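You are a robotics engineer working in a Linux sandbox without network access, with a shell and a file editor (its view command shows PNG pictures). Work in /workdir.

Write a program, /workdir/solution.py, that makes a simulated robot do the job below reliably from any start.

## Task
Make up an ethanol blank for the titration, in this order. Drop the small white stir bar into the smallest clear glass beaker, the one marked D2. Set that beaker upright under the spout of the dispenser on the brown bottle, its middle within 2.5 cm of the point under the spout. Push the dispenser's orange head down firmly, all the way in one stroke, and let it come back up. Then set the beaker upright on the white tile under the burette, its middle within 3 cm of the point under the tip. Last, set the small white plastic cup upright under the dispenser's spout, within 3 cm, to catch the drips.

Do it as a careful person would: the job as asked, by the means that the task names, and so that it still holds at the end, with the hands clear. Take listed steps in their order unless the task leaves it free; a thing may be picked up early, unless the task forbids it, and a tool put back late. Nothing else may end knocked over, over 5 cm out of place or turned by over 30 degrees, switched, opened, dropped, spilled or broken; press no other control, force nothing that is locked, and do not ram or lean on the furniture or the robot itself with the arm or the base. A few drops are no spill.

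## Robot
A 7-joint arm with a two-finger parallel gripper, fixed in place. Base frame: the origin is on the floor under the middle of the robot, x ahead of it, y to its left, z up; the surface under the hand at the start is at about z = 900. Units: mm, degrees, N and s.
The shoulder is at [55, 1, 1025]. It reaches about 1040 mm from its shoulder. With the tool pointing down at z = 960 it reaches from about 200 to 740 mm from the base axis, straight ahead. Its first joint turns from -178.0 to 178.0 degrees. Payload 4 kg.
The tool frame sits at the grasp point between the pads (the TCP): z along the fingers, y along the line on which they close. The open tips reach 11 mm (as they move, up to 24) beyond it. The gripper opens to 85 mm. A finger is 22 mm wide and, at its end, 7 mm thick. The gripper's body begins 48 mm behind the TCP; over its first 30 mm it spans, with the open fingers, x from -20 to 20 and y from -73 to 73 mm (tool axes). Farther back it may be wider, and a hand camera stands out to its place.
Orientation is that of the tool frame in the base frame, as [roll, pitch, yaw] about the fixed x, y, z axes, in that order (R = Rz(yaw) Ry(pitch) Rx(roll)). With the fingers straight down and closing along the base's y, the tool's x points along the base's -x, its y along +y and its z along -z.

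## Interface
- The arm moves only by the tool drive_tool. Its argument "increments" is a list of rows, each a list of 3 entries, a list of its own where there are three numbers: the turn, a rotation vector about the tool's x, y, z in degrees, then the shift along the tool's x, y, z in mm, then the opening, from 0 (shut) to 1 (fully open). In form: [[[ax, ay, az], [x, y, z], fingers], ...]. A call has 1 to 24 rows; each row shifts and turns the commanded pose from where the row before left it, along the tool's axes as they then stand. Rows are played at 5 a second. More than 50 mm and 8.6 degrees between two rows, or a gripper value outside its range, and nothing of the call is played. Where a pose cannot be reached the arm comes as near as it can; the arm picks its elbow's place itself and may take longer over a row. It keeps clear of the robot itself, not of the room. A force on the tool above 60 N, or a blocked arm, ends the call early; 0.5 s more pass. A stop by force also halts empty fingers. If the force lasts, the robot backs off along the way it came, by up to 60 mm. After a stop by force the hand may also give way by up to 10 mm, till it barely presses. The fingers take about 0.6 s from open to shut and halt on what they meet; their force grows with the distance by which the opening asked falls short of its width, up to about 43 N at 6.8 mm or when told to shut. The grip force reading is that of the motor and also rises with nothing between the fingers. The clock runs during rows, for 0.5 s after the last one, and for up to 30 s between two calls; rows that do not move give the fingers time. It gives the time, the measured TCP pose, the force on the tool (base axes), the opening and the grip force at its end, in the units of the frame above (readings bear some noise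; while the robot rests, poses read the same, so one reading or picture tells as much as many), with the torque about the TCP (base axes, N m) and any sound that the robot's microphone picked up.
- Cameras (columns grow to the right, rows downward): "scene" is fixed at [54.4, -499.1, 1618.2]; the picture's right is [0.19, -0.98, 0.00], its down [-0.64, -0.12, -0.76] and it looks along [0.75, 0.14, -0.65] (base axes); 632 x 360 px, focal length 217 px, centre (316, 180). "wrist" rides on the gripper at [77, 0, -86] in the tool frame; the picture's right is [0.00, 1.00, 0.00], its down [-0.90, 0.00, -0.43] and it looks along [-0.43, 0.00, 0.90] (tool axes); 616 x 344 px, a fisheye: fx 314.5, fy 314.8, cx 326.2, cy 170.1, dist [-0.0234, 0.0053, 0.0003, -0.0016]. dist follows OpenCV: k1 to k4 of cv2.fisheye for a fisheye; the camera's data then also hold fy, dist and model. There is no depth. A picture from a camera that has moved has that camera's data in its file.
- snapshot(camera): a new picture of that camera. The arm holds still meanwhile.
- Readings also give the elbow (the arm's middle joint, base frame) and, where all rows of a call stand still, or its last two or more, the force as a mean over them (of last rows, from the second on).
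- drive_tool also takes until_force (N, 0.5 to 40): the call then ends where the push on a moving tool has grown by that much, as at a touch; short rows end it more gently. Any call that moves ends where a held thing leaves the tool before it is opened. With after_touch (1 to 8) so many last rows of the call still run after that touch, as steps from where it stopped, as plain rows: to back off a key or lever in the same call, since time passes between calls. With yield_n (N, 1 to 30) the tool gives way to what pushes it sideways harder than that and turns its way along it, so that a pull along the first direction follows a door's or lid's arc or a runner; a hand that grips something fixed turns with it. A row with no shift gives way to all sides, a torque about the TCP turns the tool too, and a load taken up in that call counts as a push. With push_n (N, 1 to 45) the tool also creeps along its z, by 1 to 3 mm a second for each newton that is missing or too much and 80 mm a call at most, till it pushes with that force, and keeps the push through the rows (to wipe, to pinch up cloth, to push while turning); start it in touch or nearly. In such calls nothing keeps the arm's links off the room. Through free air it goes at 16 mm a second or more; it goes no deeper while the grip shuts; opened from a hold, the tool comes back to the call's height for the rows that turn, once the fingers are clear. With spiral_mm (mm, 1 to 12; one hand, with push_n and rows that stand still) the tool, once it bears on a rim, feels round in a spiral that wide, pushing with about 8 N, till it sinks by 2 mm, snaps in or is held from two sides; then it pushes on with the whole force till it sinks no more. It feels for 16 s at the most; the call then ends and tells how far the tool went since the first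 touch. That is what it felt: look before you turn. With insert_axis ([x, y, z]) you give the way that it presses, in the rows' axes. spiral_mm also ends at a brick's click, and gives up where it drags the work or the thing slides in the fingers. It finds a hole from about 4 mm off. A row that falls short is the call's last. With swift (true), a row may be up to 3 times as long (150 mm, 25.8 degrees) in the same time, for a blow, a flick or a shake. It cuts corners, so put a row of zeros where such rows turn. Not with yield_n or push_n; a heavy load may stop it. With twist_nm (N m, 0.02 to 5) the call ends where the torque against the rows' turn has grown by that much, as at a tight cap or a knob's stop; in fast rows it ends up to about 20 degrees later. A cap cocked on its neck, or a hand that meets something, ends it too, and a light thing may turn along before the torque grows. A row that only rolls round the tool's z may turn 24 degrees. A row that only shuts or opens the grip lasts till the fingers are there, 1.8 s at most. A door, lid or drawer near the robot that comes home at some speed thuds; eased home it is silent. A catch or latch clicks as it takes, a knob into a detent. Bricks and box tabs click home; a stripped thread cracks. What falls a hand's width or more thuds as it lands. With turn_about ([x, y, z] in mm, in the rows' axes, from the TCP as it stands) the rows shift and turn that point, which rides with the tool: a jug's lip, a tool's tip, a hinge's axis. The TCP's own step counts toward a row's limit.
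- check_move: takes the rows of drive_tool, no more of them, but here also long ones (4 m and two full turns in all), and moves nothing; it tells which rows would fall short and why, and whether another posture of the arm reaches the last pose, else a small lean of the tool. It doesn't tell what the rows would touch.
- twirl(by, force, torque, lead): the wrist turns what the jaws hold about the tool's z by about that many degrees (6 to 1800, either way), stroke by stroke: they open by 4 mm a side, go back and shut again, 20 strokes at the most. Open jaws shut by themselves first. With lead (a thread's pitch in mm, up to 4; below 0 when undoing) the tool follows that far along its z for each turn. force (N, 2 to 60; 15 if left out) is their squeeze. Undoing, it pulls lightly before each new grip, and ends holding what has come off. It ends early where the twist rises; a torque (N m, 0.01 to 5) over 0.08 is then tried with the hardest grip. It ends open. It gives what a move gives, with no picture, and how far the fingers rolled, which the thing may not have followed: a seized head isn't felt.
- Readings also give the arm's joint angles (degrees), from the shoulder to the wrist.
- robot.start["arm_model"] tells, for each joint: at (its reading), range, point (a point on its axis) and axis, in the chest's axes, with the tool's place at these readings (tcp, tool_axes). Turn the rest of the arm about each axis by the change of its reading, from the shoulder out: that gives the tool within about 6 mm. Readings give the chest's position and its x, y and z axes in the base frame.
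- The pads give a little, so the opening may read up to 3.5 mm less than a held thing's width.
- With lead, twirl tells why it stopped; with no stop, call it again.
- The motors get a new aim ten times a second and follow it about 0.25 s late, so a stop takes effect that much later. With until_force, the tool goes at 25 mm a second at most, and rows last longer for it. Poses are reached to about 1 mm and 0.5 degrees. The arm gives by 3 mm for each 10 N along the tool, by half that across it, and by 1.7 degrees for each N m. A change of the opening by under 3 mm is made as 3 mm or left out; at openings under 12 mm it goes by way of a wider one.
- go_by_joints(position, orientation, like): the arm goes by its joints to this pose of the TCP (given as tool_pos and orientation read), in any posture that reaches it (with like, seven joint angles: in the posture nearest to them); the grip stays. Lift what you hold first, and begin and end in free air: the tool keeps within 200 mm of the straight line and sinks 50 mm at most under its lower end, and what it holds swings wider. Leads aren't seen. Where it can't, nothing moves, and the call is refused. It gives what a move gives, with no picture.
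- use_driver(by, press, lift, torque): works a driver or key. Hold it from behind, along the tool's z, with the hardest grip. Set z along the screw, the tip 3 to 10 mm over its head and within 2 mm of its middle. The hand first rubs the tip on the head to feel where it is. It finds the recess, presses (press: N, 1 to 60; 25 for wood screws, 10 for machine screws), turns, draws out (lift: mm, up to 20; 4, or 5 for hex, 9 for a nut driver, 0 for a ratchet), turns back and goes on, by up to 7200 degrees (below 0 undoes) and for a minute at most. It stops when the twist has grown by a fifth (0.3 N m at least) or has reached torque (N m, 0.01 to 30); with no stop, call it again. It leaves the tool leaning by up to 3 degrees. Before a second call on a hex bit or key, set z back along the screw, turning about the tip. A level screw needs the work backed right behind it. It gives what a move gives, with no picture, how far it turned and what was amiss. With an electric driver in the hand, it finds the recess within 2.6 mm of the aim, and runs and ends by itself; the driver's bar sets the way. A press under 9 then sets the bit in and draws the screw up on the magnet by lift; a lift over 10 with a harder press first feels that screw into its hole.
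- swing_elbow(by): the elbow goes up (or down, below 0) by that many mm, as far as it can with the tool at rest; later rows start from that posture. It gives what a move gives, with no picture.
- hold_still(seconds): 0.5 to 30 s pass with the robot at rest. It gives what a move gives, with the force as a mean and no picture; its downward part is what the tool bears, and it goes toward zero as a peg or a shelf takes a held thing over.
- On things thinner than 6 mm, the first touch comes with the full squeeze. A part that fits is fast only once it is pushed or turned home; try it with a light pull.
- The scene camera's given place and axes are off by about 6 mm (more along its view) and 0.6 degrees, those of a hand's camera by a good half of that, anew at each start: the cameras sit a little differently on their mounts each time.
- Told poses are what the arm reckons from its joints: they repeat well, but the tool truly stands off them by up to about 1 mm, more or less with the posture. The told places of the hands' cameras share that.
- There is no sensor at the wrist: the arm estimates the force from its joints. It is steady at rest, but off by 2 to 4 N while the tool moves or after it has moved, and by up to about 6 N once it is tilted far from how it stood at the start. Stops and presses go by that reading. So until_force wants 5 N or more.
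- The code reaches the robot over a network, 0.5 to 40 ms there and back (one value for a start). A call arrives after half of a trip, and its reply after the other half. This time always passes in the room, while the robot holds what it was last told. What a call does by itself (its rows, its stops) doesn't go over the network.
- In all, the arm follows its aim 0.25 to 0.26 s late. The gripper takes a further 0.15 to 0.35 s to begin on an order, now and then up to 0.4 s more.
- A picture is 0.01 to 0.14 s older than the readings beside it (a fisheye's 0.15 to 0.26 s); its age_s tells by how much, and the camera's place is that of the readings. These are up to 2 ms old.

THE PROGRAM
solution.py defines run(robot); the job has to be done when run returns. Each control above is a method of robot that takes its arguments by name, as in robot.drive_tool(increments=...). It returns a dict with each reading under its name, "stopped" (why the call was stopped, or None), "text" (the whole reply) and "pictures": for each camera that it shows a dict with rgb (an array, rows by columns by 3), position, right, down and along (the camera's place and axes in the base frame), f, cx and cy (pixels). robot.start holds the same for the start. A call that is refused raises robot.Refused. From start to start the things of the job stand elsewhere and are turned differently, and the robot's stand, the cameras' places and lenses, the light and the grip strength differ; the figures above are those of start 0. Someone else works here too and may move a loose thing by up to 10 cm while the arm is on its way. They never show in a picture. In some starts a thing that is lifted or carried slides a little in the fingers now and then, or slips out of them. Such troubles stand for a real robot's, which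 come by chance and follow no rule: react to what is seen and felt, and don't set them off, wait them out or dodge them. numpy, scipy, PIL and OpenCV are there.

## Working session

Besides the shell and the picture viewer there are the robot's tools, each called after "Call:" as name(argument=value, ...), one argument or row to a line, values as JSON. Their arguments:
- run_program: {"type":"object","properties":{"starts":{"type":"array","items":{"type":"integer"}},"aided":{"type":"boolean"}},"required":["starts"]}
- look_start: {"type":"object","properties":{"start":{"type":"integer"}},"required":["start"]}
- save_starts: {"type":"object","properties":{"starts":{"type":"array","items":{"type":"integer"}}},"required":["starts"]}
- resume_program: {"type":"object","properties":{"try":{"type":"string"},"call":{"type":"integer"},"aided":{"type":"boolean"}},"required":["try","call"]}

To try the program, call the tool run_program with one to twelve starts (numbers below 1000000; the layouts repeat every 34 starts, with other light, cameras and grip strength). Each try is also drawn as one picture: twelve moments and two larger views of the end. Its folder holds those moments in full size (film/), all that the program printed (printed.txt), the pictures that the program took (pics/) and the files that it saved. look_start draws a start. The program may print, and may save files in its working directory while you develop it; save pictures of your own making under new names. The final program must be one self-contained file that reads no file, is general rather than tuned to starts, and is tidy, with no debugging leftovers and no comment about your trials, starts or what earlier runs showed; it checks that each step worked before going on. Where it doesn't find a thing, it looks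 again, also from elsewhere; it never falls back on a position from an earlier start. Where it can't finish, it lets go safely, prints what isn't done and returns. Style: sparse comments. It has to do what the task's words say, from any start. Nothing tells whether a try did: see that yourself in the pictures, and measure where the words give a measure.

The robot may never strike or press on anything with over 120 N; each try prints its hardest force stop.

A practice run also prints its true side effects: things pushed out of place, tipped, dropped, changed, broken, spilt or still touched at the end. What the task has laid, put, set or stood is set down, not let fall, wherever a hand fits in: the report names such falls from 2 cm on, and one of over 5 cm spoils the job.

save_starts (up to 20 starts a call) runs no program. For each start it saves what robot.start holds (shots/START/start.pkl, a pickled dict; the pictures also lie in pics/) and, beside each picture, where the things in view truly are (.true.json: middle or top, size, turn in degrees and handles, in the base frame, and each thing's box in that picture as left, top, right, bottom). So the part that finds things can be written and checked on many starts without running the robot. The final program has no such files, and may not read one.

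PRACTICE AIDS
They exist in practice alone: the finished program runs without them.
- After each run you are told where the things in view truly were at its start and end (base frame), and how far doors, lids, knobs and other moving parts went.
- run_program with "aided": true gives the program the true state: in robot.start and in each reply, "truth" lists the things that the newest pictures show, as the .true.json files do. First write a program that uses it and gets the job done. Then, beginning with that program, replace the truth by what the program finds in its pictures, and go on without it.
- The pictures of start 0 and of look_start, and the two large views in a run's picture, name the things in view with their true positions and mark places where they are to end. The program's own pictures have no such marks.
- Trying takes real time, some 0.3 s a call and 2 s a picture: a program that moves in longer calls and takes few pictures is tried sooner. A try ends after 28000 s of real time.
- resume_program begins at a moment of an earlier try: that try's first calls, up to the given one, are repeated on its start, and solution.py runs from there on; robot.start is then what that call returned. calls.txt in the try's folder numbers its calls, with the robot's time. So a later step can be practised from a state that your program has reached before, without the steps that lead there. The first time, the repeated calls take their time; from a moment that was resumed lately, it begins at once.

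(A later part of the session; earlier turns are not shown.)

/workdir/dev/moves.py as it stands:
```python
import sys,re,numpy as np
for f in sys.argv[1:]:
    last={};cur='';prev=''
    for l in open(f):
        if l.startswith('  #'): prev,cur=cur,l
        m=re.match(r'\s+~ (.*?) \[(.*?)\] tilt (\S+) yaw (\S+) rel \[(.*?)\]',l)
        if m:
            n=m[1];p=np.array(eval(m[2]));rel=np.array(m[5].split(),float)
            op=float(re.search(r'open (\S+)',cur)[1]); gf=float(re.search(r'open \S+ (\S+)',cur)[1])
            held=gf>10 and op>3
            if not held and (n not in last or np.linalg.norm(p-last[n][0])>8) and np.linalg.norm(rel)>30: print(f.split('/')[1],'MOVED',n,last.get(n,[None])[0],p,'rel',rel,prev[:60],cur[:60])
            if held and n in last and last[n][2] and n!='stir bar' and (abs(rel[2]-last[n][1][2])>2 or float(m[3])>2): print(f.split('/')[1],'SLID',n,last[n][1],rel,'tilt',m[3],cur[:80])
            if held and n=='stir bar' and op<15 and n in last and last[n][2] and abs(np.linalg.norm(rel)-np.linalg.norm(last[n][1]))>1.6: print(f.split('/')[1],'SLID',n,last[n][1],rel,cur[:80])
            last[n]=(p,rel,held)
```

Call:
run_program(
  starts=[21,26,31,5,23,28,29,6,10,32,18,24],
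  aided=true,
)

```text
start 21: the program ran to its end; ended at 153 s after 104 calls; force stops 0; side effects: none; picture: runs/010_start21/film.png
truly, at the start (base frame, mm): stir bar middle [369.0, 327.0, 905.0], turned -20.0 degrees; beaker middle [259.0, 219.0, 936.0], turned -64.0 degrees; dispenser filling spot top [545.0, 220.0, 900.0], turned -90.0 degrees; dispenser piston middle [680.0, 220.0, 1207.0], slid to -0.0 (shut 0.0, open 25.0); burette tile top [570.0, -70.0, 912.0], turned -90.0 degrees; sample cup middle [215.0, 40.0, 923.0], turned 55.0 degrees; burette stopcock middle [543.0, -70.0, 1137.0], turned to -0.0 degrees (shut 0.0, open 90.0); conical flask middle [310.0, 0.0, 970.0], turned -90.0 degrees; bottle-top dispenser middle [644.0, 220.0, 1030.0], turned -90.0 degrees; spoon spatula middle [310.0, -400.0, 903.0], turned 170.0 degrees
truly, at the end (base frame, mm): stir bar middle [564.0, -67.0, 921.0], turned -68.0 degrees; beaker middle [568.0, -68.0, 948.0], turned -112.0 degrees; dispenser filling spot top [545.0, 220.0, 900.0], turned -90.0 degrees; dispenser piston middle [680.0, 220.0, 1207.0], slid to -0.0 (shut 0.0, open 25.0); burette tile top [570.0, -70.0, 912.0], turned -90.0 degrees; sample cup middle [564.0, 202.0, 923.0], turned 65.0 degrees; measuring cylinder middle [450.0, 440.0, 1000.0], turned -90.0 degrees; bottle cap middle [580.0, 420.0, 1021.0], turned -90.0 degrees; bottle-top dispenser middle [644.0, 220.0, 1030.0], turned -90.0 degrees; conical flask middle [310.0, 0.0, 970.0], turned -90.0 degrees; media bottle middle [580.0, 420.0, 965.0], turned -90.0 degrees; burette stopcock middle [543.0, -70.0, 1137.0], turned to -0.0 degrees (shut 0.0, open 90.0); bottle cap middle [560.0, 560.0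, 1059.0], turned -90.0 degrees; bottle cap middle [730.0, 420.0, 1021.0], turned -90.0 degrees; media bottle middle [560.0, 560.0, 984.0], turned -90.0 degrees; media bottle middle [730.0, 420.0, 965.0], turned -90.0 degrees
truly, parts that move: dispenser piston slides from 0 (shut) to 25 (open) mm: -0 at the start, -0 to 25 on the way, -0 at the end; burette stopcock turns from 0 (shut) to 90 (open) degrees: -0 at the start, -0 to -0 on the way, -0 at the end; titration top drawer slides from 0 (shut) to 380 (open) mm: 0 at the start, 0 to 0 on the way, 0 at the end; titration second drawer slides from 0 (shut) to 380 (open) mm: 0 at the start, 0 to 0 on the way, 0 at the end; spray bottle trigger turns from 0 (shut) to 20 (open) degrees: -0 at the start, -0 to -0 on the way, -0 at the end

start 26: the program ran to its end; ended at 165 s after 117 calls; force stops 0; side effects: none; picture: runs/010_start26/film.png
truly, at the start (base frame, mm): stir bar middle [418.0, 183.0, 905.0], turned 73.0 degrees; beaker middle [347.0, 376.0, 936.0], turned -34.0 degrees; dispenser filling spot top [595.0, 170.0, 900.0], turned -90.0 degrees; dispenser piston middle [730.0, 170.0, 1207.0], slid to -0.0 (shut 0.0, open 25.0); burette tile top [620.0, -120.0, 912.0], turned -90.0 degrees; sample cup middle [294.0, 131.0, 923.0], turned 114.0 degrees; conical flask middle [360.0, -50.0, 970.0], turned -90.0 degrees; burette stopcock middle [593.0, -120.0, 1137.0], turned to -0.0 degrees (shut 0.0, open 90.0); bottle-top dispenser middle [694.0, 170.0, 1030.0], turned -90.0 degrees
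truly, at the end (base frame, mm): stir bar middle [618.0, -118.0, 921.0], turned 36.0 degrees; beaker middle [621.0, -119.0, 948.0], turned -98.0 degrees; dispenser filling spot top [595.0, 170.0, 900.0], turned -90.0 degrees; dispenser piston middle [730.0, 170.0, 1207.0], slid to -0.0 (shut 0.0, open 25.0); burette tile top [620.0, -120.0, 912.0], turned -90.0 degrees; sample cup middle [596.0, 171.0, 923.0], turned 125.0 degrees; measuring cylinder middle [500.0, 390.0, 1000.0], turned -90.0 degrees; bottle cap middle [630.0, 370.0, 1021.0], turned -90.0 degrees; bottle-top dispenser middle [694.0, 170.0, 1030.0], turned -90.0 degrees; conical flask middle [360.0, -50.0, 970.0], turned -90.0 degrees; media bottle middle [630.0, 370.0, 965.0], turned -90.0 degrees; burette stopcock middle [593.0, -120.0, 1137.0], turned to -0.0 degrees (shut 0.0, open 90.0); bottle cap middle [610.0, 510.0, 1059.0], turned -90.0 degrees; bottle cap middle [780.0, 370.0, 1021.0], turned -90.0 degrees; media bottle middle [610.0, 510.0, 984.0], turned -90.0 degrees; media bottle middle [780.0, 370.0, 965.0], turned -90.0 degrees
truly, parts that move: dispenser piston slides from 0 (shut) to 25 (open) mm: -0 at the start, -0 to 25 on the way, -0 at the end; burette stopcock turns from 0 (shut) to 90 (open) degrees: -0 at the start, -0 to -0 on the way, -0 at the end; titration top drawer slides from 0 (shut) to 380 (open) mm: 0 at the start, 0 to 0 on the way, 0 at the end; titration second drawer slides from 0 (shut) to 380 (open) mm: 0 at the start, 0 to 0 on the way, 0 at the end; spray bottle trigger turns from 0 (shut) to 20 (open) degrees: -0 at the start, -0 to -0 on the way, -0 at the end

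start 31: the program ran to its end; ended at 151 s after 105 calls; force stops 0; side effects: none; picture: runs/010_start31/film.png
truly, at the start (base frame, mm): stir bar middle [274.0, 263.0, 905.0], turned 108.0 degrees; beaker middle [284.0, 185.0, 936.0], turned -68.0 degrees; dispenser filling spot top [595.0, -30.0, 900.0], turned -90.0 degrees; dispenser piston middle [730.0, -30.0, 1207.0], slid to -0.0 (shut 0.0, open 25.0); burette tile top [620.0, -320.0, 912.0], turned -90.0 degrees; sample cup middle [362.0, -348.0, 923.0], turned 21.0 degrees; measuring cylinder middle [500.0, 190.0, 1000.0], turned -90.0 degrees; conical flask middle [360.0, -250.0, 970.0], turned -90.0 degrees; bottle cap middle [630.0, 170.0, 1021.0], turned -90.0 degrees; media bottle middle [630.0, 170.0, 965.0], turned -90.0 degrees; burette stopcock middle [593.0, -320.0, 1137.0], turned to -0.0 degrees (shut 0.0, open 90.0); bottle-top dispenser middle [694.0, -30.0, 1030.0], turned -90.0 degrees; bottle cap middle [610.0, 310.0, 1059.0], turned -90.0 degrees; media bottle middle [610.0, 310.0, 984.0], turned -90.0 degrees
truly, at the end (base frame, mm): stir bar middle [621.0, -329.0, 921.0], turned 4.0 degrees; beaker middle [620.0, -321.0, 948.0], turned -163.0 degrees; dispenser filling spot top [595.0, -30.0, 900.0], turned -90.0 degrees; dispenser piston middle [730.0, -30.0, 1207.0], slid to -0.0 (shut 0.0, open 25.0); burette tile top [620.0, -320.0, 912.0], turned -90.0 degrees; sample cup middle [596.0, -30.0, 923.0], turned 1.0 degrees; measuring cylinder middle [500.0, 190.0, 1000.0], turned -90.0 degrees; bottle cap middle [630.0, 170.0, 1021.0], turned -90.0 degrees; bottle-top dispenser middle [694.0, -30.0, 1030.0], turned -90.0 degrees; conical flask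 middle [360.0, -250.0, 970.0], turned -90.0 degrees; media bottle middle [630.0, 170.0, 965.0], turned -90.0 degrees; burette stopcock middle [593.0, -320.0, 1137.0], turned to -0.0 degrees (shut 0.0, open 90.0); bottle cap middle [610.0, 310.0, 1059.0], turned -90.0 degrees; bottle cap middle [780.0, 170.0, 1021.0], turned -90.0 degrees; media bottle middle [610.0, 310.0, 984.0], turned -90.0 degrees; media bottle middle [780.0, 170.0, 965.0], turned -90.0 degrees
truly, parts that move: dispenser piston slides from 0 (shut) to 25 (open) mm: -0 at the start, -0 to 25 on the way, -0 at the end; burette stopcock turns from 0 (shut) to 90 (open) degrees: -0 at the start, -0 to -0 on the way, -0 at the end; fume hood light switch turns from 0 (shut) to 90 (open) degrees: -0 at the start, -0 to -0 on the way, -0 at the end; spray bottle trigger turns from 0 (shut) to 20 (open) degrees: -0 at the start, -0 to -0 on the way, -0 at the end

start 5: the program ran to its end; ended at 146 s after 103 calls; force stops 0; side effects: none; picture: runs/010_start5/film.png
truly, at the start (base frame, mm): stir bar middle [521.0, 124.0, 905.0], turned -78.0 degrees; beaker middle [569.0, 72.0, 936.0], turned 147.0 degrees; dispenser filling spot top [576.0, -265.0, 900.0], turned -135.0 degrees; dispenser piston middle [672.0, -361.0, 1207.0], slid to -0.0 (shut 0.0, open 25.0); burette tile top [389.0, -488.0, 912.0], turned -135.0 degrees; sample cup middle [369.0, -216.0, 923.0], turned -110.0 degrees; measuring cylinder middle [665.0, -42.0, 1000.0], turned -135.0 degrees; bottle cap middle [742.0, -148.0, 1021.0], turned -135.0 degrees; media bottle middle [742.0, -148.0, 965.0], turned -135.0 degrees; conical flask middle [255.0, -255.0, 970.0], turned -135.0 degrees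; bottle-top dispenser middle [646.0, -335.0, 1030.0], turned -135.0 degrees; burette stopcock middle [370.0, -469.0, 1137.0], turned to -0.0 degrees (shut 0.0, open 90.0); bottle cap middle [827.0, -35.0, 1059.0], turned -135.0 degrees; media bottle middle [827.0, -35.0, 984.0], turned -135.0 degrees; bottle cap middle [849.0, -255.0, 1021.0], turned -135.0 degrees; media bottle middle [849.0, -255.0, 965.0], turned -135.0 degrees
truly, at the end (base frame, mm): stir bar middle [387.0, -485.0, 921.0], turned -143.0 degrees; beaker middle [389.0, -488.0, 948.0], turned 86.0 degrees; dispenser filling spot top [576.0, -265.0, 900.0], turned -135.0 degrees; dispenser piston middle [672.0, -361.0, 1207.0], slid to -0.0 (shut 0.0, open 25.0); burette tile top [389.0, -488.0, 912.0], turned -135.0 degrees; sample cup middle [577.0, -266.0, 923.0], turned -85.0 degrees; measuring cylinder middle [665.0, -42.0, 1000.0], turned -135.0 degrees; bottle cap middle [742.0, -148.0, 1021.0], turned -135.0 degrees; bottle-top dispenser middle [646.0, -335.0, 1030.0], turned -135.0 degrees; conical flask middle [255.0, -255.0, 970.0], turned -135.0 degrees; media bottle middle [742.0, -148.0, 965.0], turned -135.0 degrees; bottle cap middle [827.0, -35.0, 1059.0], turned -135.0 degrees; bottle cap middle [849.0, -255.0, 1021.0], turned -135.0 degrees; media bottle middle [827.0, -35.0, 984.0], turned -135.0 degrees; media bottle middle [849.0, -255.0, 965.0], turned -135.0 degrees; titration top drawer middle [606.0, -55.0, 692.0], slid to 0.0 (shut 0.0, open 380.0)
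truly, parts that move: dispenser piston slides from 0 (shut) to 25 (open) mm: -0 at the start, -0 to 25 on the way, -0 at the end; burette stopcock turns from 0 (shut) to 90 (open) degrees: -0 at the start, -0 to -0 on the way, -0 at the end; fume hood light switch turns from 0 (shut) to 90 (open) degrees: -0 at the start, -0 to -0 on the way, -0 at the end; fume hood fan switch turns from 0 (shut) to 90 (open) degrees: -0 at the start, -0 to -0 on the way, -0 at the end; titration top drawer slides from 0 (shut) to 380 (open) mm: 0 at the start, 0 to 0 on the way, 0 at the end; titration second drawer slides from 0 (shut) to 380 (open) mm: 0 at the start, 0 to 0 on the way, 0 at the end; spray bottle trigger turns from 0 (shut) to 20 (open) degrees: -0 at the start, -0 to -0 on the way, -0 at the end

start 23: the program ran to its end; ended at 152 s after 105 calls; force stops 0; side effects: spilled 4 ml or g; picture: runs/010_start23/film.png
truly, at the start (base frame, mm): stir bar middle [367.0, 561.0, 905.0], turned 6.0 degrees; beaker middle [248.0, 252.0, 936.0], turned -146.0 degrees; dispenser filling spot top [545.0, 220.0, 900.0], turned -90.0 degrees; dispenser piston middle [680.0, 220.0, 1207.0], slid to -0.0 (shut 0.0, open 25.0); burette tile top [570.0, -70.0, 912.0], turned -90.0 degrees; sample cup middle [330.0, 102.0, 923.0], turned 134.0 degrees; burette stopcock middle [543.0, -70.0, 1137.0], turned to -0.0 degrees (shut 0.0, open 90.0); conical flask middle [310.0, 0.0, 970.0], turned -90.0 degrees; bottle-top dispenser middle [644.0, 220.0, 1030.0], turned -90.0 degrees
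truly, at the end (base frame, mm): stir bar middle [569.0, -69.0, 921.0], turned -63.0 degrees; beaker middle [570.0, -69.0, 948.0], turned 156.0 degrees; dispenser filling spot top [545.0, 220.0, 900.0], turned -90.0 degrees; dispenser piston middle [680.0, 220.0, 1207.0], slid to -0.0 (shut 0.0, open 25.0); burette tile top [570.0, -70.0, 912.0], turned -90.0 degrees; sample cup middle [545.0, 221.0, 923.0], turned 165.0 degrees; measuring cylinder middle [450.0, 440.0, 1000.0], turned -90.0 degrees; bottle cap middle [580.0, 420.0, 1021.0], turned -90.0 degrees; bottle-top dispenser middle [644.0, 220.0, 1030.0], turned -90.0 degrees; conical flask middle [310.0, 0.0, 970.0], turned -90.0 degrees; media bottle middle [580.0, 420.0, 965.0], turned -90.0 degrees; burette stopcock middle [543.0, -70.0, 1137.0], turned to -0.0 degrees (shut 0.0, open 90.0); bottle cap middle [560.0, 560.0, 1059.0], turned -90.0 degrees; bottle cap middle [730.0, 420.0, 1021.0], turned -90.0 degrees; media bottle middle [560.0, 560.0, 984.0], turned -90.0 degrees; media bottle middle [730.0, 420.0, 965.0], turned -90.0 degrees
truly, parts that move: dispenser piston slides from 0 (shut) to 25 (open) mm: -0 at the start, -0 to 25 on the way, -0 at the end; burette stopcock turns from 0 (shut) to 90 (open) degrees: -0 at the start, -0 to -0 on the way, -0 at the end; titration top drawer slides from 0 (shut) to 380 (open) mm: 0 at the start, 0 to 0 on the way, 0 at the end; spray bottle trigger turns from 0 (shut) to 20 (open) degrees: -0 at the start, -0 to -0 on the way, -0 at the end; ultrasonic bath time dial turns from 0 (shut) to 90 (open) degrees: 0 at the start, 0 to 0 on the way, 0 at the end

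start 28: the program ran to its end; ended at 151 s after 103 calls; force stops 0; side effects: none; picture: runs/010_start28/film.png
truly, at the start (base frame, mm): stir bar middle [248.0, 313.0, 905.0], turned 92.0 degrees; beaker middle [324.0, 100.0, 936.0], turned -66.0 degrees; dispenser filling spot top [545.0, 170.0, 900.0], turned -90.0 degrees; dispenser piston middle [680.0, 170.0, 1207.0], slid to -0.0 (shut 0.0, open 25.0); burette tile top [570.0, -120.0, 912.0], turned -90.0 degrees; sample cup middle [205.0, -90.0, 923.0], turned -96.0 degrees; burette stopcock middle [543.0, -120.0, 1137.0], turned to -0.0 degrees (shut 0.0, open 90.0); bottle-top dispenser middle [644.0, 170.0, 1030.0], turned -90.0 degrees; conical flask middle [310.0, -50.0, 970.0], turned -90.0 degrees; bottle cap middle [580.0, 370.0, 1021.0], turned -90.0 degrees; media bottle middle [580.0, 370.0, 965.0], turned -90.0 degrees; measuring cylinder middle [450.0, 390.0, 1000.0], turned -90.0 degrees; bottle cap middle [730.0, 370.0, 1021.0], turned -90.0 degrees; media bottle middle [730.0, 370.0, 965.0], turned -90.0 degrees; bottle cap middle [560.0, 510.0, 1059.0], turned -90.0 degrees
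truly, at the end (base frame, mm): stir bar middle [569.0, -117.0, 921.0], turned 5.0 degrees; beaker middle [570.0, -120.0, 948.0], turned -96.0 degrees; dispenser filling spot top [545.0, 170.0, 900.0], turned -90.0 degrees; dispenser piston middle [680.0, 170.0, 1207.0], slid to -0.0 (shut 0.0, open 25.0); burette tile top [570.0, -120.0, 912.0], turned -90.0 degrees; sample cup middle [546.0, 169.0, 923.0], turned -106.0 degrees; measuring cylinder middle [450.0, 390.0, 1000.0], turned -90.0 degrees; bottle cap middle [580.0, 370.0, 1021.0], turned -90.0 degrees; bottle-top dispenser middle [644.0, 170.0, 1030.0], turned -90.0 degrees; conical flask middle [310.0, -50.0, 970.0], turned -90.0 degrees; media bottle middle [580.0, 370.0, 965.0], turned -90.0 degrees; burette stopcock middle [543.0, -120.0, 1137.0], turned to -0.0 degrees (shut 0.0, open 90.0); bottle cap middle [560.0, 510.0, 1059.0], turned -90.0 degrees; bottle cap middle [730.0, 370.0, 1021.0], turned -90.0 degrees; media bottle middle [560.0, 510.0, 984.0], turned -90.0 degrees; media bottle middle [730.0, 370.0, 965.0], turned -90.0 degrees
truly, parts that move: dispenser piston slides from 0 (shut) to 25 (open) mm: -0 at the start, -0 to 25 on the way, -0 at the end; burette stopcock turns from 0 (shut) to 90 (open) degrees: -0 at the start, -0 to -0 on the way, -0 at the end; titration top drawer slides from 0 (shut) to 380 (open) mm: 0 at the start, 0 to 0 on the way, 0 at the end; titration second drawer slides from 0 (shut) to 380 (open) mm: 0 at the start, 0 to 0 on the way, 0 at the end; spray bottle trigger turns from 0 (shut) to 20 (open) degrees: -0 at the start, -0 to -0 on the way, -0 at the end

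start 29: the program ran to its end; ended at 150 s after 102 calls; force stops 0; side effects: none; picture: runs/010_start29/film.png
truly, at the start (base frame, mm): stir bar middle [554.0, 279.0, 905.0], turned -80.0 degrees; beaker middle [455.0, 94.0, 936.0], turned -64.0 degrees; dispenser filling spot top [576.0, -194.0, 900.0], turned -135.0 degrees; dispenser piston middle [672.0, -290.0, 1207.0], slid to -0.0 (shut 0.0, open 25.0); burette tile top [389.0, -417.0, 912.0], turned -135.0 degrees; sample cup middle [277.0, -20.0, 923.0], turned -101.0 degrees; conical flask middle [255.0, -184.0, 970.0], turned -135.0 degrees; measuring cylinder middle [665.0, 28.0, 1000.0], turned -135.0 degrees; burette stopcock middle [370.0, -398.0, 1137.0], turned to -0.0 degrees (shut 0.0, open 90.0); bottle cap middle [742.0, -78.0, 1021.0], turned -135.0 degrees; bottle-top dispenser middle [646.0, -265.0, 1030.0], turned -135.0 degrees; media bottle middle [742.0, -78.0, 965.0], turned -135.0 degrees
truly, at the end (base frame, mm): stir bar middle [391.0, -421.0, 921.0], turned -165.0 degrees; beaker middle [388.0, -417.0, 948.0], turned -134.0 degrees; dispenser filling spot top [576.0, -194.0, 900.0], turned -135.0 degrees; dispenser piston middle [672.0, -290.0, 1207.0], slid to -0.0 (shut 0.0, open 25.0); burette tile top [389.0, -417.0, 912.0], turned -135.0 degrees; sample cup middle [577.0, -194.0, 923.0], turned -106.0 degrees; measuring cylinder middle [665.0, 28.0, 1000.0], turned -135.0 degrees; bottle cap middle [742.0, -78.0, 1021.0], turned -135.0 degrees; bottle-top dispenser middle [646.0, -265.0, 1030.0], turned -135.0 degrees; conical flask middle [255.0, -184.0, 970.0], turned -135.0 degrees; media bottle middle [742.0, -78.0, 965.0], turned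 -135.0 degrees; burette stopcock middle [370.0, -398.0, 1137.0], turned to -0.0 degrees (shut 0.0, open 90.0); bottle cap middle [827.0, 35.0, 1059.0], turned -135.0 degrees; bottle cap middle [849.0, -184.0, 1021.0], turned -135.0 degrees; media bottle middle [827.0, 35.0, 984.0], turned -135.0 degrees; media bottle middle [849.0, -184.0, 965.0], turned -135.0 degrees
truly, parts that move: dispenser piston slides from 0 (shut) to 25 (open) mm: -0 at the start, -0 to 25 on the way, -0 at the end; burette stopcock turns from 0 (shut) to 90 (open) degrees: -0 at the start, -0 to -0 on the way, -0 at the end; fume hood light switch turns from 0 (shut) to 90 (open) degrees: -0 at the start, -0 to -0 on the way, -0 at the end; fume hood fan switch turns from 0 (shut) to 90 (open) degrees: -0 at the start, -0 to -0 on the way, -0 at the end; titration top drawer slides from 0 (shut) to 380 (open) mm: 0 at the start, 0 to 0 on the way, 0 at the end; titration second drawer slides from 0 (shut) to 380 (open) mm: 0 at the start, 0 to 0 on the way, 0 at the end; spray bottle trigger turns from 0 (shut) to 20 (open) degrees: -0 at the start, -0 to -0 on the way, -0 at the end

start 6: the program ran to its end; ended at 144 s after 104 calls; force stops 0; side effects: none; picture: runs/010_start6/film.png
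truly, at the start (base frame, mm): stir bar middle [303.0, -37.0, 905.0], turned 61.0 degrees; beaker middle [204.0, -139.0, 936.0], turned 125.0 degrees; dispenser filling spot top [506.0, -265.0, 900.0], turned -135.0 degrees; dispenser piston middle [601.0, -361.0, 1207.0], slid to -0.0 (shut 0.0, open 25.0); burette tile top [318.0, -488.0, 912.0], turned -135.0 degrees; sample cup middle [337.0, -187.0, 923.0], turned 85.0 degrees; measuring cylinder middle [594.0, -42.0, 1000.0], turned -135.0 degrees; bottle cap middle [672.0, -148.0, 1021.0], turned -135.0 degrees; conical flask middle [184.0, -255.0, 970.0], turned -135.0 degrees; media bottle middle [672.0, -148.0, 965.0], turned -135.0 degrees; bottle cap middle [757.0, -35.0, 1059.0], turned -135.0 degrees; media bottle middle [757.0, -35.0, 984.0], turned -135.0 degrees; bottle-top dispenser middle [576.0, -335.0, 1030.0], turned -135.0 degrees; burette stopcock middle [299.0, -469.0, 1137.0], turned to -0.0 degrees (shut 0.0, open 90.0)
truly, at the end (base frame, mm): stir bar middle [317.0, -481.0, 921.0], turned 15.0 degrees; beaker middle [319.0, -488.0, 948.0], turned 116.0 degrees; dispenser filling spot top [506.0, -265.0, 900.0], turned -135.0 degrees; dispenser piston middle [601.0, -361.0, 1207.0], slid to -0.0 (shut 0.0, open 25.0); burette tile top [318.0, -488.0, 912.0], turned -135.0 degrees; sample cup middle [506.0, -266.0, 923.0], turned 90.0 degrees; measuring cylinder middle [594.0, -42.0, 1000.0], turned -135.0 degrees; bottle cap middle [672.0, -148.0, 1021.0], turned -135.0 degrees; bottle-top dispenser middle [576.0, -335.0, 1030.0], turned -135.0 degrees; conical flask middle [184.0, -255.0, 970.0], turned -135.0 degrees; media bottle middle [672.0, -148.0, 965.0], turned -135.0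 degrees; burette stopcock middle [299.0, -469.0, 1137.0], turned to -0.0 degrees (shut 0.0, open 90.0); bottle cap middle [757.0, -35.0, 1059.0], turned -135.0 degrees; bottle cap middle [778.0, -255.0, 1021.0], turned -135.0 degrees; media bottle middle [757.0, -35.0, 984.0], turned -135.0 degrees; media bottle middle [778.0, -255.0, 965.0], turned -135.0 degrees
truly, parts that move: dispenser piston slides from 0 (shut) to 25 (open) mm: -0 at the start, -0 to 25 on the way, -0 at the end; burette stopcock turns from 0 (shut) to 90 (open) degrees: -0 at the start, -0 to -0 on the way, -0 at the end; fume hood light switch turns from 0 (shut) to 90 (open) degrees: -0 at the start, -0 to -0 on the way, -0 at the end; fume hood fan switch turns from 0 (shut) to 90 (open) degrees: -0 at the start, -0 to -0 on the way, -0 at the end; spray bottle trigger turns from 0 (shut) to 20 (open) degrees: -0 at the start, -0 to -0 on the way, -0 at the end

start 10: the program ran to its end; ended at 153 s after 103 calls; force stops 0; side effects: none; picture: runs/010_start10/film.png
truly, at the start (base frame, mm): stir bar middle [569.0, 66.0, 905.0], turned -3.0 degrees; beaker middle [499.0, 97.0, 936.0], turned -159.0 degrees; dispenser filling spot top [506.0, -265.0, 900.0], turned -135.0 degrees; dispenser piston middle [601.0, -361.0, 1207.0], slid to -0.0 (shut 0.0, open 25.0); burette tile top [318.0, -488.0, 912.0], turned -135.0 degrees; sample cup middle [373.0, -37.0, 923.0], turned -31.0 degrees; measuring cylinder middle [594.0, -42.0, 1000.0], turned -135.0 degrees; bottle cap middle [672.0, -148.0, 1021.0], turned -135.0 degrees; media bottle middle [672.0, -148.0, 965.0], turned -135.0 degrees; bottle cap middle [757.0, -35.0, 1059.0], turned -135.0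 degrees; bottle-top dispenser middle [576.0, -335.0, 1030.0], turned -135.0 degrees; media bottle middle [757.0, -35.0, 984.0], turned -135.0 degrees; bottle cap middle [778.0, -255.0, 1021.0], turned -135.0 degrees; media bottle middle [778.0, -255.0, 965.0], turned -135.0 degrees; conical flask middle [184.0, -255.0, 970.0], turned -135.0 degrees; bottle cap middle [856.0, -177.0, 1021.0], turned -135.0 degrees
truly, at the end (base frame, mm): stir bar middle [326.0, -487.0, 921.0], turned -83.0 degrees; beaker middle [319.0, -488.0, 948.0], turned 116.0 degrees; dispenser filling spot top [506.0, -265.0, 900.0], turned -135.0 degrees; dispenser piston middle [601.0, -361.0, 1207.0], slid to -0.0 (shut 0.0, open 25.0); burette tile top [318.0, -488.0, 912.0], turned -135.0 degrees; sample cup middle [506.0, -265.0, 923.0], turned -54.0 degrees; measuring cylinder middle [594.0, -42.0, 1000.0], turned -135.0 degrees; bottle cap middle [672.0, -148.0, 1021.0], turned -135.0 degrees; bottle-top dispenser middle [576.0, -335.0, 1030.0], turned -135.0 degrees; conical flask middle [184.0, -255.0, 970.0], turned -135.0 degrees; media bottle middle [672.0, -148.0, 965.0], turned -135.0 degrees; bottle cap middle [757.0, -35.0, 1059.0], turned -135.0 degrees; bottle cap middle [778.0, -255.0, 1021.0], turned -135.0 degrees; media bottle middle [757.0, -35.0, 984.0], turned -135.0 degrees; media bottle middle [778.0, -255.0, 965.0], turned -135.0 degrees; titration top drawer middle [536.0, -55.0, 692.0], slid to 0.0 (shut 0.0, open 380.0)
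truly, parts that move: dispenser piston slides from 0 (shut) to 25 (open) mm: -0 at the start, -0 to 25 on the way, -0 at the end; burette stopcock turns from 0 (shut) to 90 (open) degrees: -0 at the start, -0 to -0 on the way, -0 at the end; fume hood light switch turns from 0 (shut) to 90 (open) degrees: -0 at the start, -0 to -0 on the way, -0 at the end; fume hood fan switch turns from 0 (shut) to 90 (open) degrees: -0 at the start, -0 to -0 on the way, -0 at the end; titration top drawer slides from 0 (shut) to 380 (open) mm: 0 at the start, 0 to 0 on the way, 0 at the end; titration second drawer slides from 0 (shut) to 380 (open) mm: 0 at the start, 0 to 0 on the way, 0 at the end; spray bottle trigger turns from 0 (shut) to 20 (open) degrees: -0 at the start, -0 to -0 on the way, -0 at the end

start 32: the program ran to its end; ended at 149 s after 103 calls; force stops 0; side effects: none; picture: runs/010_start32/film.png
truly, at the start (base frame, mm): stir bar middle [368.0, 526.0, 905.0], turned -31.0 degrees; beaker middle [424.0, 253.0, 936.0], turned -83.0 degrees; dispenser filling spot top [595.0, 220.0, 900.0], turned -90.0 degrees; dispenser piston middle [730.0, 220.0, 1207.0], slid to -0.0 (shut 0.0, open 25.0); burette tile top [620.0, -70.0, 912.0], turned -90.0 degrees; sample cup middle [402.0, 146.0, 923.0], turned -86.0 degrees; conical flask middle [360.0, 0.0, 970.0], turned -90.0 degrees; burette stopcock middle [593.0, -70.0, 1137.0], turned to -0.0 degrees (shut 0.0, open 90.0); spoon spatula middle [360.0, -400.0, 903.0], turned 170.0 degrees
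truly, at the end (base frame, mm): stir bar middle [615.0, -70.0, 921.0], turned -96.0 degrees; beaker middle [620.0, -70.0, 948.0], turned -120.0 degrees; dispenser filling spot top [595.0, 220.0, 900.0], turned -90.0 degrees; dispenser piston middle [730.0, 220.0, 1207.0], slid to -0.0 (shut 0.0, open 25.0); burette tile top [620.0, -70.0, 912.0], turned -90.0 degrees; sample cup middle [596.0, 220.0, 923.0], turned -87.0 degrees; measuring cylinder middle [500.0, 440.0, 1000.0], turned -90.0 degrees; bottle cap middle [630.0, 420.0, 1021.0], turned -90.0 degrees; bottle-top dispenser middle [694.0, 220.0, 1030.0], turned -90.0 degrees; conical flask middle [360.0, 0.0, 970.0], turned -90.0 degrees; media bottle middle [630.0, 420.0, 965.0], turned -90.0 degrees; bottle cap middle [610.0, 560.0, 1059.0], turned -90.0 degrees; bottle cap middle [780.0, 420.0, 1021.0], turned -90.0 degrees; media bottle middle [610.0, 560.0, 984.0], turned -90.0 degrees; media bottle middle [780.0, 420.0, 965.0], turned -90.0 degrees; titration top drawer middle [468.0, 390.0, 692.0], slid to 0.0 (shut 0.0, open 380.0)
truly, parts that move: dispenser piston slides from 0 (shut) to 25 (open) mm: -0 at the start, -0 to 25 on the way, -0 at the end; burette stopcock turns from 0 (shut) to 90 (open) degrees: -0 at the start, -0 to -0 on the way, -0 at the end; titration top drawer slides from 0 (shut) to 380 (open) mm: 0 at the start, 0 to 0 on the way, 0 at the end; titration second drawer slides from 0 (shut) to 380 (open) mm: 0 at the start, 0 to 0 on the way, 0 at the end; spray bottle trigger turns from 0 (shut) to 20 (open) degrees: -0 at the start, -0 to -0 on the way, -0 at the end

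start 18: the program ran to its end; ended at 153 s after 102 calls; force stops 0; side effects: none; picture: runs/010_start18/film.png
truly, at the start (base frame, mm): stir bar middle [264.0, -95.0, 905.0], turned 180.0 degrees; beaker middle [498.0, 119.0, 936.0], turned 109.0 degrees; dispenser filling spot top [541.0, -230.0, 900.0], turned -135.0 degrees; dispenser piston middle [636.0, -325.0, 1207.0], slid to -0.0 (shut 0.0, open 25.0); burette tile top [354.0, -453.0, 912.0], turned -135.0 degrees; sample cup middle [359.0, 28.0, 923.0], turned 147.0 degrees; measuring cylinder middle [629.0, -7.0, 1000.0], turned -135.0 degrees; bottle cap middle [707.0, -113.0, 1021.0], turned -135.0 degrees; media bottle middle [707.0, -113.0, 965.0], turned -135.0 degrees; bottle-top dispenser middle [611.0, -300.0, 1030.0], turned -135.0 degrees; bottle cap middle [792.0, 0.0, 1059.0], turned -135.0 degrees; conical flask middle [219.0, -219.0, 970.0], turned -135.0 degrees; burette stopcock middle [335.0, -434.0, 1137.0], turned to -0.0 degrees (shut 0.0, open 90.0); bottle cap middle [813.0, -219.0, 1021.0], turned -135.0 degrees; media bottle middle [792.0, 0.0, 984.0], turned -135.0 degrees; media bottle middle [813.0, -219.0, 965.0], turned -135.0 degrees
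truly, at the end (base frame, mm): stir bar middle [351.0, -453.0, 921.0], turned 140.0 degrees; beaker middle [354.0, -452.0, 948.0], turned 33.0 degrees; dispenser filling spot top [541.0, -230.0, 900.0], turned -135.0 degrees; dispenser piston middle [636.0, -325.0, 1207.0], slid to -0.0 (shut 0.0, open 25.0); burette tile top [354.0, -453.0, 912.0], turned -135.0 degrees; sample cup middle [541.0, -229.0, 923.0], turned 121.0 degrees; measuring cylinder middle [629.0, -7.0, 1000.0], turned -135.0 degrees; bottle cap middle [707.0, -113.0, 1021.0], turned -135.0 degrees; bottle-top dispenser middle [611.0, -300.0, 1030.0], turned -135.0 degrees; conical flask middle [219.0, -219.0, 970.0], turned -135.0 degrees; media bottle middle [707.0, -113.0, 965.0], turned -135.0 degrees; bottle cap middle [792.0, 0.0, 1059.0], turned -135.0 degrees; bottle cap middle [813.0, -219.0, 1021.0], turned -135.0 degrees; media bottle middle [792.0, 0.0, 984.0], turned -135.0 degrees; media bottle middle [813.0, -219.0, 965.0], turned -135.0 degrees; titration top drawer middle [571.0, -20.0, 692.0], slid to 0.0 (shut 0.0, open 380.0)
truly, parts that move: dispenser piston slides from 0 (shut) to 25 (open) mm: -0 at the start, -0 to 25 on the way, -0 at the end; burette stopcock turns from 0 (shut) to 90 (open) degrees: -0 at the start, -0 to -0 on the way, -0 at the end; fume hood light switch turns from 0 (shut) to 90 (open) degrees: -0 at the start, -0 to -0 on the way, -0 at the end; fume hood fan switch turns from 0 (shut) to 90 (open) degrees: -0 at the start, -0 to -0 on the way, -0 at the end; titration top drawer slides from 0 (shut) to 380 (open) mm: 0 at the start, 0 to 0 on the way, 0 at the end; titration second drawer slides from 0 (shut) to 380 (open) mm: 0 at the start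, 0 to 0 on the way, 0 at the end; spray bottle trigger turns from 0 (shut) to 20 (open) degrees: -0 at the start, -0 to -0 on the way, -0 at the end

start 24: the program ran to its end; ended at 150 s after 103 calls; force stops 0; side effects: none; picture: runs/010_start24/film.png
truly, at the start (base frame, mm): stir bar middle [344.0, 138.0, 905.0], turned 130.0 degrees; beaker middle [343.0, 249.0, 936.0], turned 172.0 degrees; dispenser filling spot top [545.0, 170.0, 900.0], turned -90.0 degrees; dispenser piston middle [680.0, 170.0, 1207.0], slid to -0.0 (shut 0.0, open 25.0); burette tile top [570.0, -120.0, 912.0], turned -90.0 degrees; sample cup middle [267.0, 156.0, 923.0], turned 121.0 degrees; burette stopcock middle [543.0, -120.0, 1137.0], turned to -0.0 degrees (shut 0.0, open 90.0); conical flask middle [310.0, -50.0, 970.0], turned -90.0 degrees; bottle-top dispenser middle [644.0, 170.0, 1030.0], turned -90.0 degrees; spray bottle middle [760.0, -310.0, 1035.0], turned -180.0 degrees; spray bottle trigger middle [797.0, -310.0, 1125.0], turned to -0.0 degrees (shut 0.0, open 20.0)
truly, at the end (base frame, mm): stir bar middle [581.0, -116.0, 921.0], turned 113.0 degrees; beaker middle [571.0, -120.0, 948.0], turned 143.0 degrees; dispenser filling spot top [545.0, 170.0, 900.0], turned -90.0 degrees; dispenser piston middle [680.0, 170.0, 1207.0], slid to -0.0 (shut 0.0, open 25.0); burette tile top [570.0, -120.0, 912.0], turned -90.0 degrees; sample cup middle [547.0, 170.0, 923.0], turned 111.0 degrees; measuring cylinder middle [450.0, 390.0, 1000.0], turned -90.0 degrees; bottle cap middle [580.0, 370.0, 1021.0], turned -90.0 degrees; bottle-top dispenser middle [644.0, 170.0, 1030.0], turned -90.0 degrees; conical flask middle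 [310.0, -50.0, 970.0], turned -90.0 degrees; media bottle middle [580.0, 370.0, 965.0], turned -90.0 degrees; burette stopcock middle [543.0, -120.0, 1137.0], turned to -0.0 degrees (shut 0.0, open 90.0); bottle cap middle [560.0, 510.0, 1059.0], turned -90.0 degrees; bottle cap middle [730.0, 370.0, 1021.0], turned -90.0 degrees; media bottle middle [560.0, 510.0, 984.0], turned -90.0 degrees; media bottle middle [730.0, 370.0, 965.0], turned -90.0 degrees
truly, parts that move: dispenser piston slides from 0 (shut) to 25 (open) mm: -0 at the start, -0 to 25 on the way, -0 at the end; burette stopcock turns from 0 (shut) to 90 (open) degrees: -0 at the start, -0 to -0 on the way, -0 at the end; spray bottle trigger turns from 0 (shut) to 20 (open) degrees: -0 at the start, -0 to -0 on the way, -0 at the end; titration second drawer slides from 0 (shut) to 380 (open) mm: 0 at the start, 0 to 0 on the way, 0 at the end; titration top drawer slides from 0 (shut) to 380 (open) mm: 0 at the start, 0 to 0 on the way, 0 at the end
```

```bash
cd /workdir; ls; ls dev runs; python3 dev/moves.py runs/010*/log.txt; grep -l -E "LOST|SHORT|FAILED" runs/010*/log.txt; grep -E "LOST|SHORT|FAILED" runs/010*/log.txt
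```

```text
dev
pics
runs
shots
solution.py
start0
dev:
aid1.py
cam.py
core.py
ex1.py
ex2.py
ex3.py
layout.png
lib0.py
m.png
m1.png
mont.py
moves.py
pm.py
sheet.py
sheet_scene_0.png
sheet_scene_18.png
sheet_scene_27.png
sheet_scene_9.png
sheet_wrist_0.png
sheet_wrist_18.png
sheet_wrist_27.png
sheet_wrist_9.png
t1.py
t2.py
t3.py
tab.py
tab2.py

runs:
002_start1
004_start2
005_start2
006_start2
007_start0
008_start0
009_start1
009_start11
009_start12
009_start21
009_start25
009_start3
009_start4
009_start7
010_start10
010_start18
010_start21
010_start23
010_start24
010_start26
010_start28
010_start29
010_start31
010_start32
010_start5
010_start6
010_start10 MOVED stir bar [499.  97. 962.] [499.  97. 909.] rel [  0.   1. -72.]   #36 drive_tool t=48.0 [498.9, 96.2, 981.5] open 9.6 42.3 F   #37 drive_tool t=49.1 [498.9, 96.2, 981.5] open 16.4 0.0 F
010_start10 MOVED beaker None [498.  97. 936.] rel [ -1.   1. -46.]   #36 drive_tool t=48.0 [498.9, 96.2, 981.5] open 9.6 42.3 F   #37 drive_tool t=49.1 [498.9, 96.2, 981.5] open 16.4 0.0 F
010_start18 MOVED stir bar [498. 120. 962.] [498. 120. 909.] rel [ -1.  -0. -73.]   #36 drive_tool t=49.6 [499.2, 120.3, 982.2] open 9.7 31.8    #37 drive_tool t=51.3 [499.2, 120.3, 982.1] open 16.5 0.0 
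010_start18 SLID beaker [  3.  -1. -10.] [  1.  -2. -34.] tilt 0   #48 drive_tool t=70.2 [540.6, -226.6, 970.3] open 53.2 31.9 F [0.9, 1.7, 3.5] 
010_start21 MOVED stir bar [259. 218. 962.] [256. 219. 909.] rel [ -2.   1. -73.]   #36 drive_tool t=45.5 [258.3, 218.2, 981.5] open 9.7 21.8    #37 drive_tool t=47.0 [258.2, 218.1, 981.7] open 15.7 0.2 
010_start21 MOVED beaker None [258. 219. 936.] rel [ -0.   1. -46.]   #36 drive_tool t=45.5 [258.3, 218.2, 981.5] open 9.7 21.8    #37 drive_tool t=47.0 [258.2, 218.1, 981.7] open 15.7 0.2 
010_start21 SLID sample cup [ 2. -3. -8.] [ 0. -0.  4.] tilt 39   #94 drive_tool t=138.6 [515.0, 213.2, 953.1] open 48.3 11.2 F [-1.4, -0.7, 1.3
010_start21 SLID sample cup [ 0. -0.  4.] [0. 0. 3.] tilt 38   #95 drive_tool t=139.5 [543.5, 221.6, 953.7] open 48.3 11.0 F [-1.4, -0.2, 0.5
010_start21 SLID sample cup [0. 0. 3.] [ 0. -0.  3.] tilt 39   #97 drive_tool t=142.1 [542.8, 221.1, 926.6] open 48.3 11.4 F [-1.4, -0.3, 3.3
010_start23 MOVED stir bar [248. 251. 962.] [250. 251. 909.] rel [  2.   1. -73.]   #36 drive_tool t=48.1 [248.5, 250.3, 982.3] open 9.7 23.0    #37 drive_tool t=49.5 [248.5, 250.3, 982.4] open 15.6 0.0 
010_start23 MOVED stir bar [250. 251. 909.] [577. 205. 909.] rel [ 33. -16. -61.]   #48 drive_tool t=64.9 [185.5, 251.7, 997.1] open 44.4 0.0    #49 drive_tool t=70.2 [543.7, 221.5, 969.9] open 44.4 0.1 
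010_start23 MOVED beaker None [576. 203. 936.] rel [ 32. -18. -34.]   #48 drive_tool t=64.9 [185.5, 251.7, 997.1] open 44.4 0.0    #49 drive_tool t=70.2 [543.7, 221.5, 969.9] open 44.4 0.1 
010_start24 MOVED stir bar [342. 250. 961.] [343. 250. 909.] rel [  1.   0. -74.]   #36 drive_tool t=48.5 [341.9, 249.7, 982.5] open 9.6 23.7    #37 drive_tool t=49.7 [341.9, 249.7, 982.5] open 15.6 0.0 
010_start26 MOVED stir bar [347. 376. 962.] [347. 375. 909.] rel [ -1.  -0. -73.]   #36 drive_tool t=46.6 [348.1, 375.5, 982.2] open 9.7 23.3    #37 drive_tool t=47.7 [348.2, 375.5, 982.3] open 15.6 0.1 
010_start26 MOVED sample cup None [294. 198. 923.] rel [ 51.  38. -64.]   #86 drive_tool t=123.8 [294.2, 131.5, 1100.9] open 85.1 0.   #87 drive_tool t=128.7 [242.7, 160.0, 986.9] open 85.1 0.0
010_start26 MOVED sample cup [294. 198. 945.] [572. 182. 929.] rel [-21.  11. -26.]   #95 drive_tool t=135.1 [292.6, 199.1, 954.0] open 50.8 21.   #96 drive_tool t=139.9 [593.3, 170.6, 954.5] open 42.0 0.0
010_start26 MOVED sample cup [572. 182. 929.] [564. 174. 923.] rel [-29.   3. -32.]   #96 drive_tool t=139.9 [593.3, 170.6, 954.5] open 42.0 0.0   #98 drive_tool t=141.3 [593.2, 170.7, 954.9] open 85.1 0.0
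010_start28 MOVED stir bar [324. 101. 962.] [327.  93. 909.] rel [  2.  -8. -73.]   #36 drive_tool t=47.1 [324.6, 100.5, 982.4] open 9.8 42.1    #37 drive_tool t=48.5 [324.5, 100.5, 982.4] open 16.4 0.0 
010_start29 MOVED stir bar [455.  94. 961.] [455.  97. 909.] rel [ -0.   3. -73.]   #36 drive_tool t=45.0 [455.1, 93.9, 982.0] open 9.6 22.8 F   #37 drive_tool t=46.1 [455.1, 93.9, 982.0] open 15.6 0.1 F
010_start31 MOVED stir bar [284. 184. 961.] [284. 184. 909.] rel [  0.  -1. -73.]   #36 drive_tool t=43.2 [284.0, 184.9, 982.2] open 9.6 22.4    #37 drive_tool t=44.4 [283.9, 184.8, 982.3] open 15.5 0.0 
010_start32 MOVED stir bar [423. 252. 961.] [423. 250. 909.] rel [ -0.  -2. -73.]   #36 drive_tool t=48.8 [423.6, 252.1, 981.5] open 9.7 24.7    #37 drive_tool t=49.9 [423.1, 252.5, 981.7] open 15.6 0.1 
010_start32 MOVED beaker None [423. 252. 936.] rel [ -0.  -0. -46.]   #36 drive_tool t=48.8 [423.6, 252.1, 981.5] open 9.7 24.7    #37 drive_tool t=49.9 [423.1, 252.5, 981.7] open 15.6 0.1 
010_start5 MOVED stir bar [568.  71. 962.] [568.  71. 909.] rel [  0.  -1. -73.]   #36 drive_tool t=47.8 [568.0, 71.6, 981.8] open 9.6 30.9 F   #37 drive_tool t=49.7 [568.0, 71.7, 981.8] open 16.5 0.0 F
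010_start5 MOVED beaker None [568.  72. 936.] rel [  0.   0. -46.]   #36 drive_tool t=47.8 [568.0, 71.6, 981.8] open 9.6 30.9 F   #37 drive_tool t=49.7 [568.0, 71.7, 981.8] open 16.5 0.0 F
010_start6 MOVED stir bar [ 205. -139.  962.] [ 205. -139.  909.] rel [  0.  -0. -74.]   #36 drive_tool t=44.6 [204.5, -138.5, 982.6] open 9.6 21.7   #37 drive_tool t=46.0 [204.5, -138.5, 982.6] open 15.5 0.0
runs/010_start26/log.txt
runs/010_start29/log.txt
runs/010_start26/log.txt:LOST time_s: 139.9
runs/010_start29/log.txt:SHORT time_s: 125.2
```

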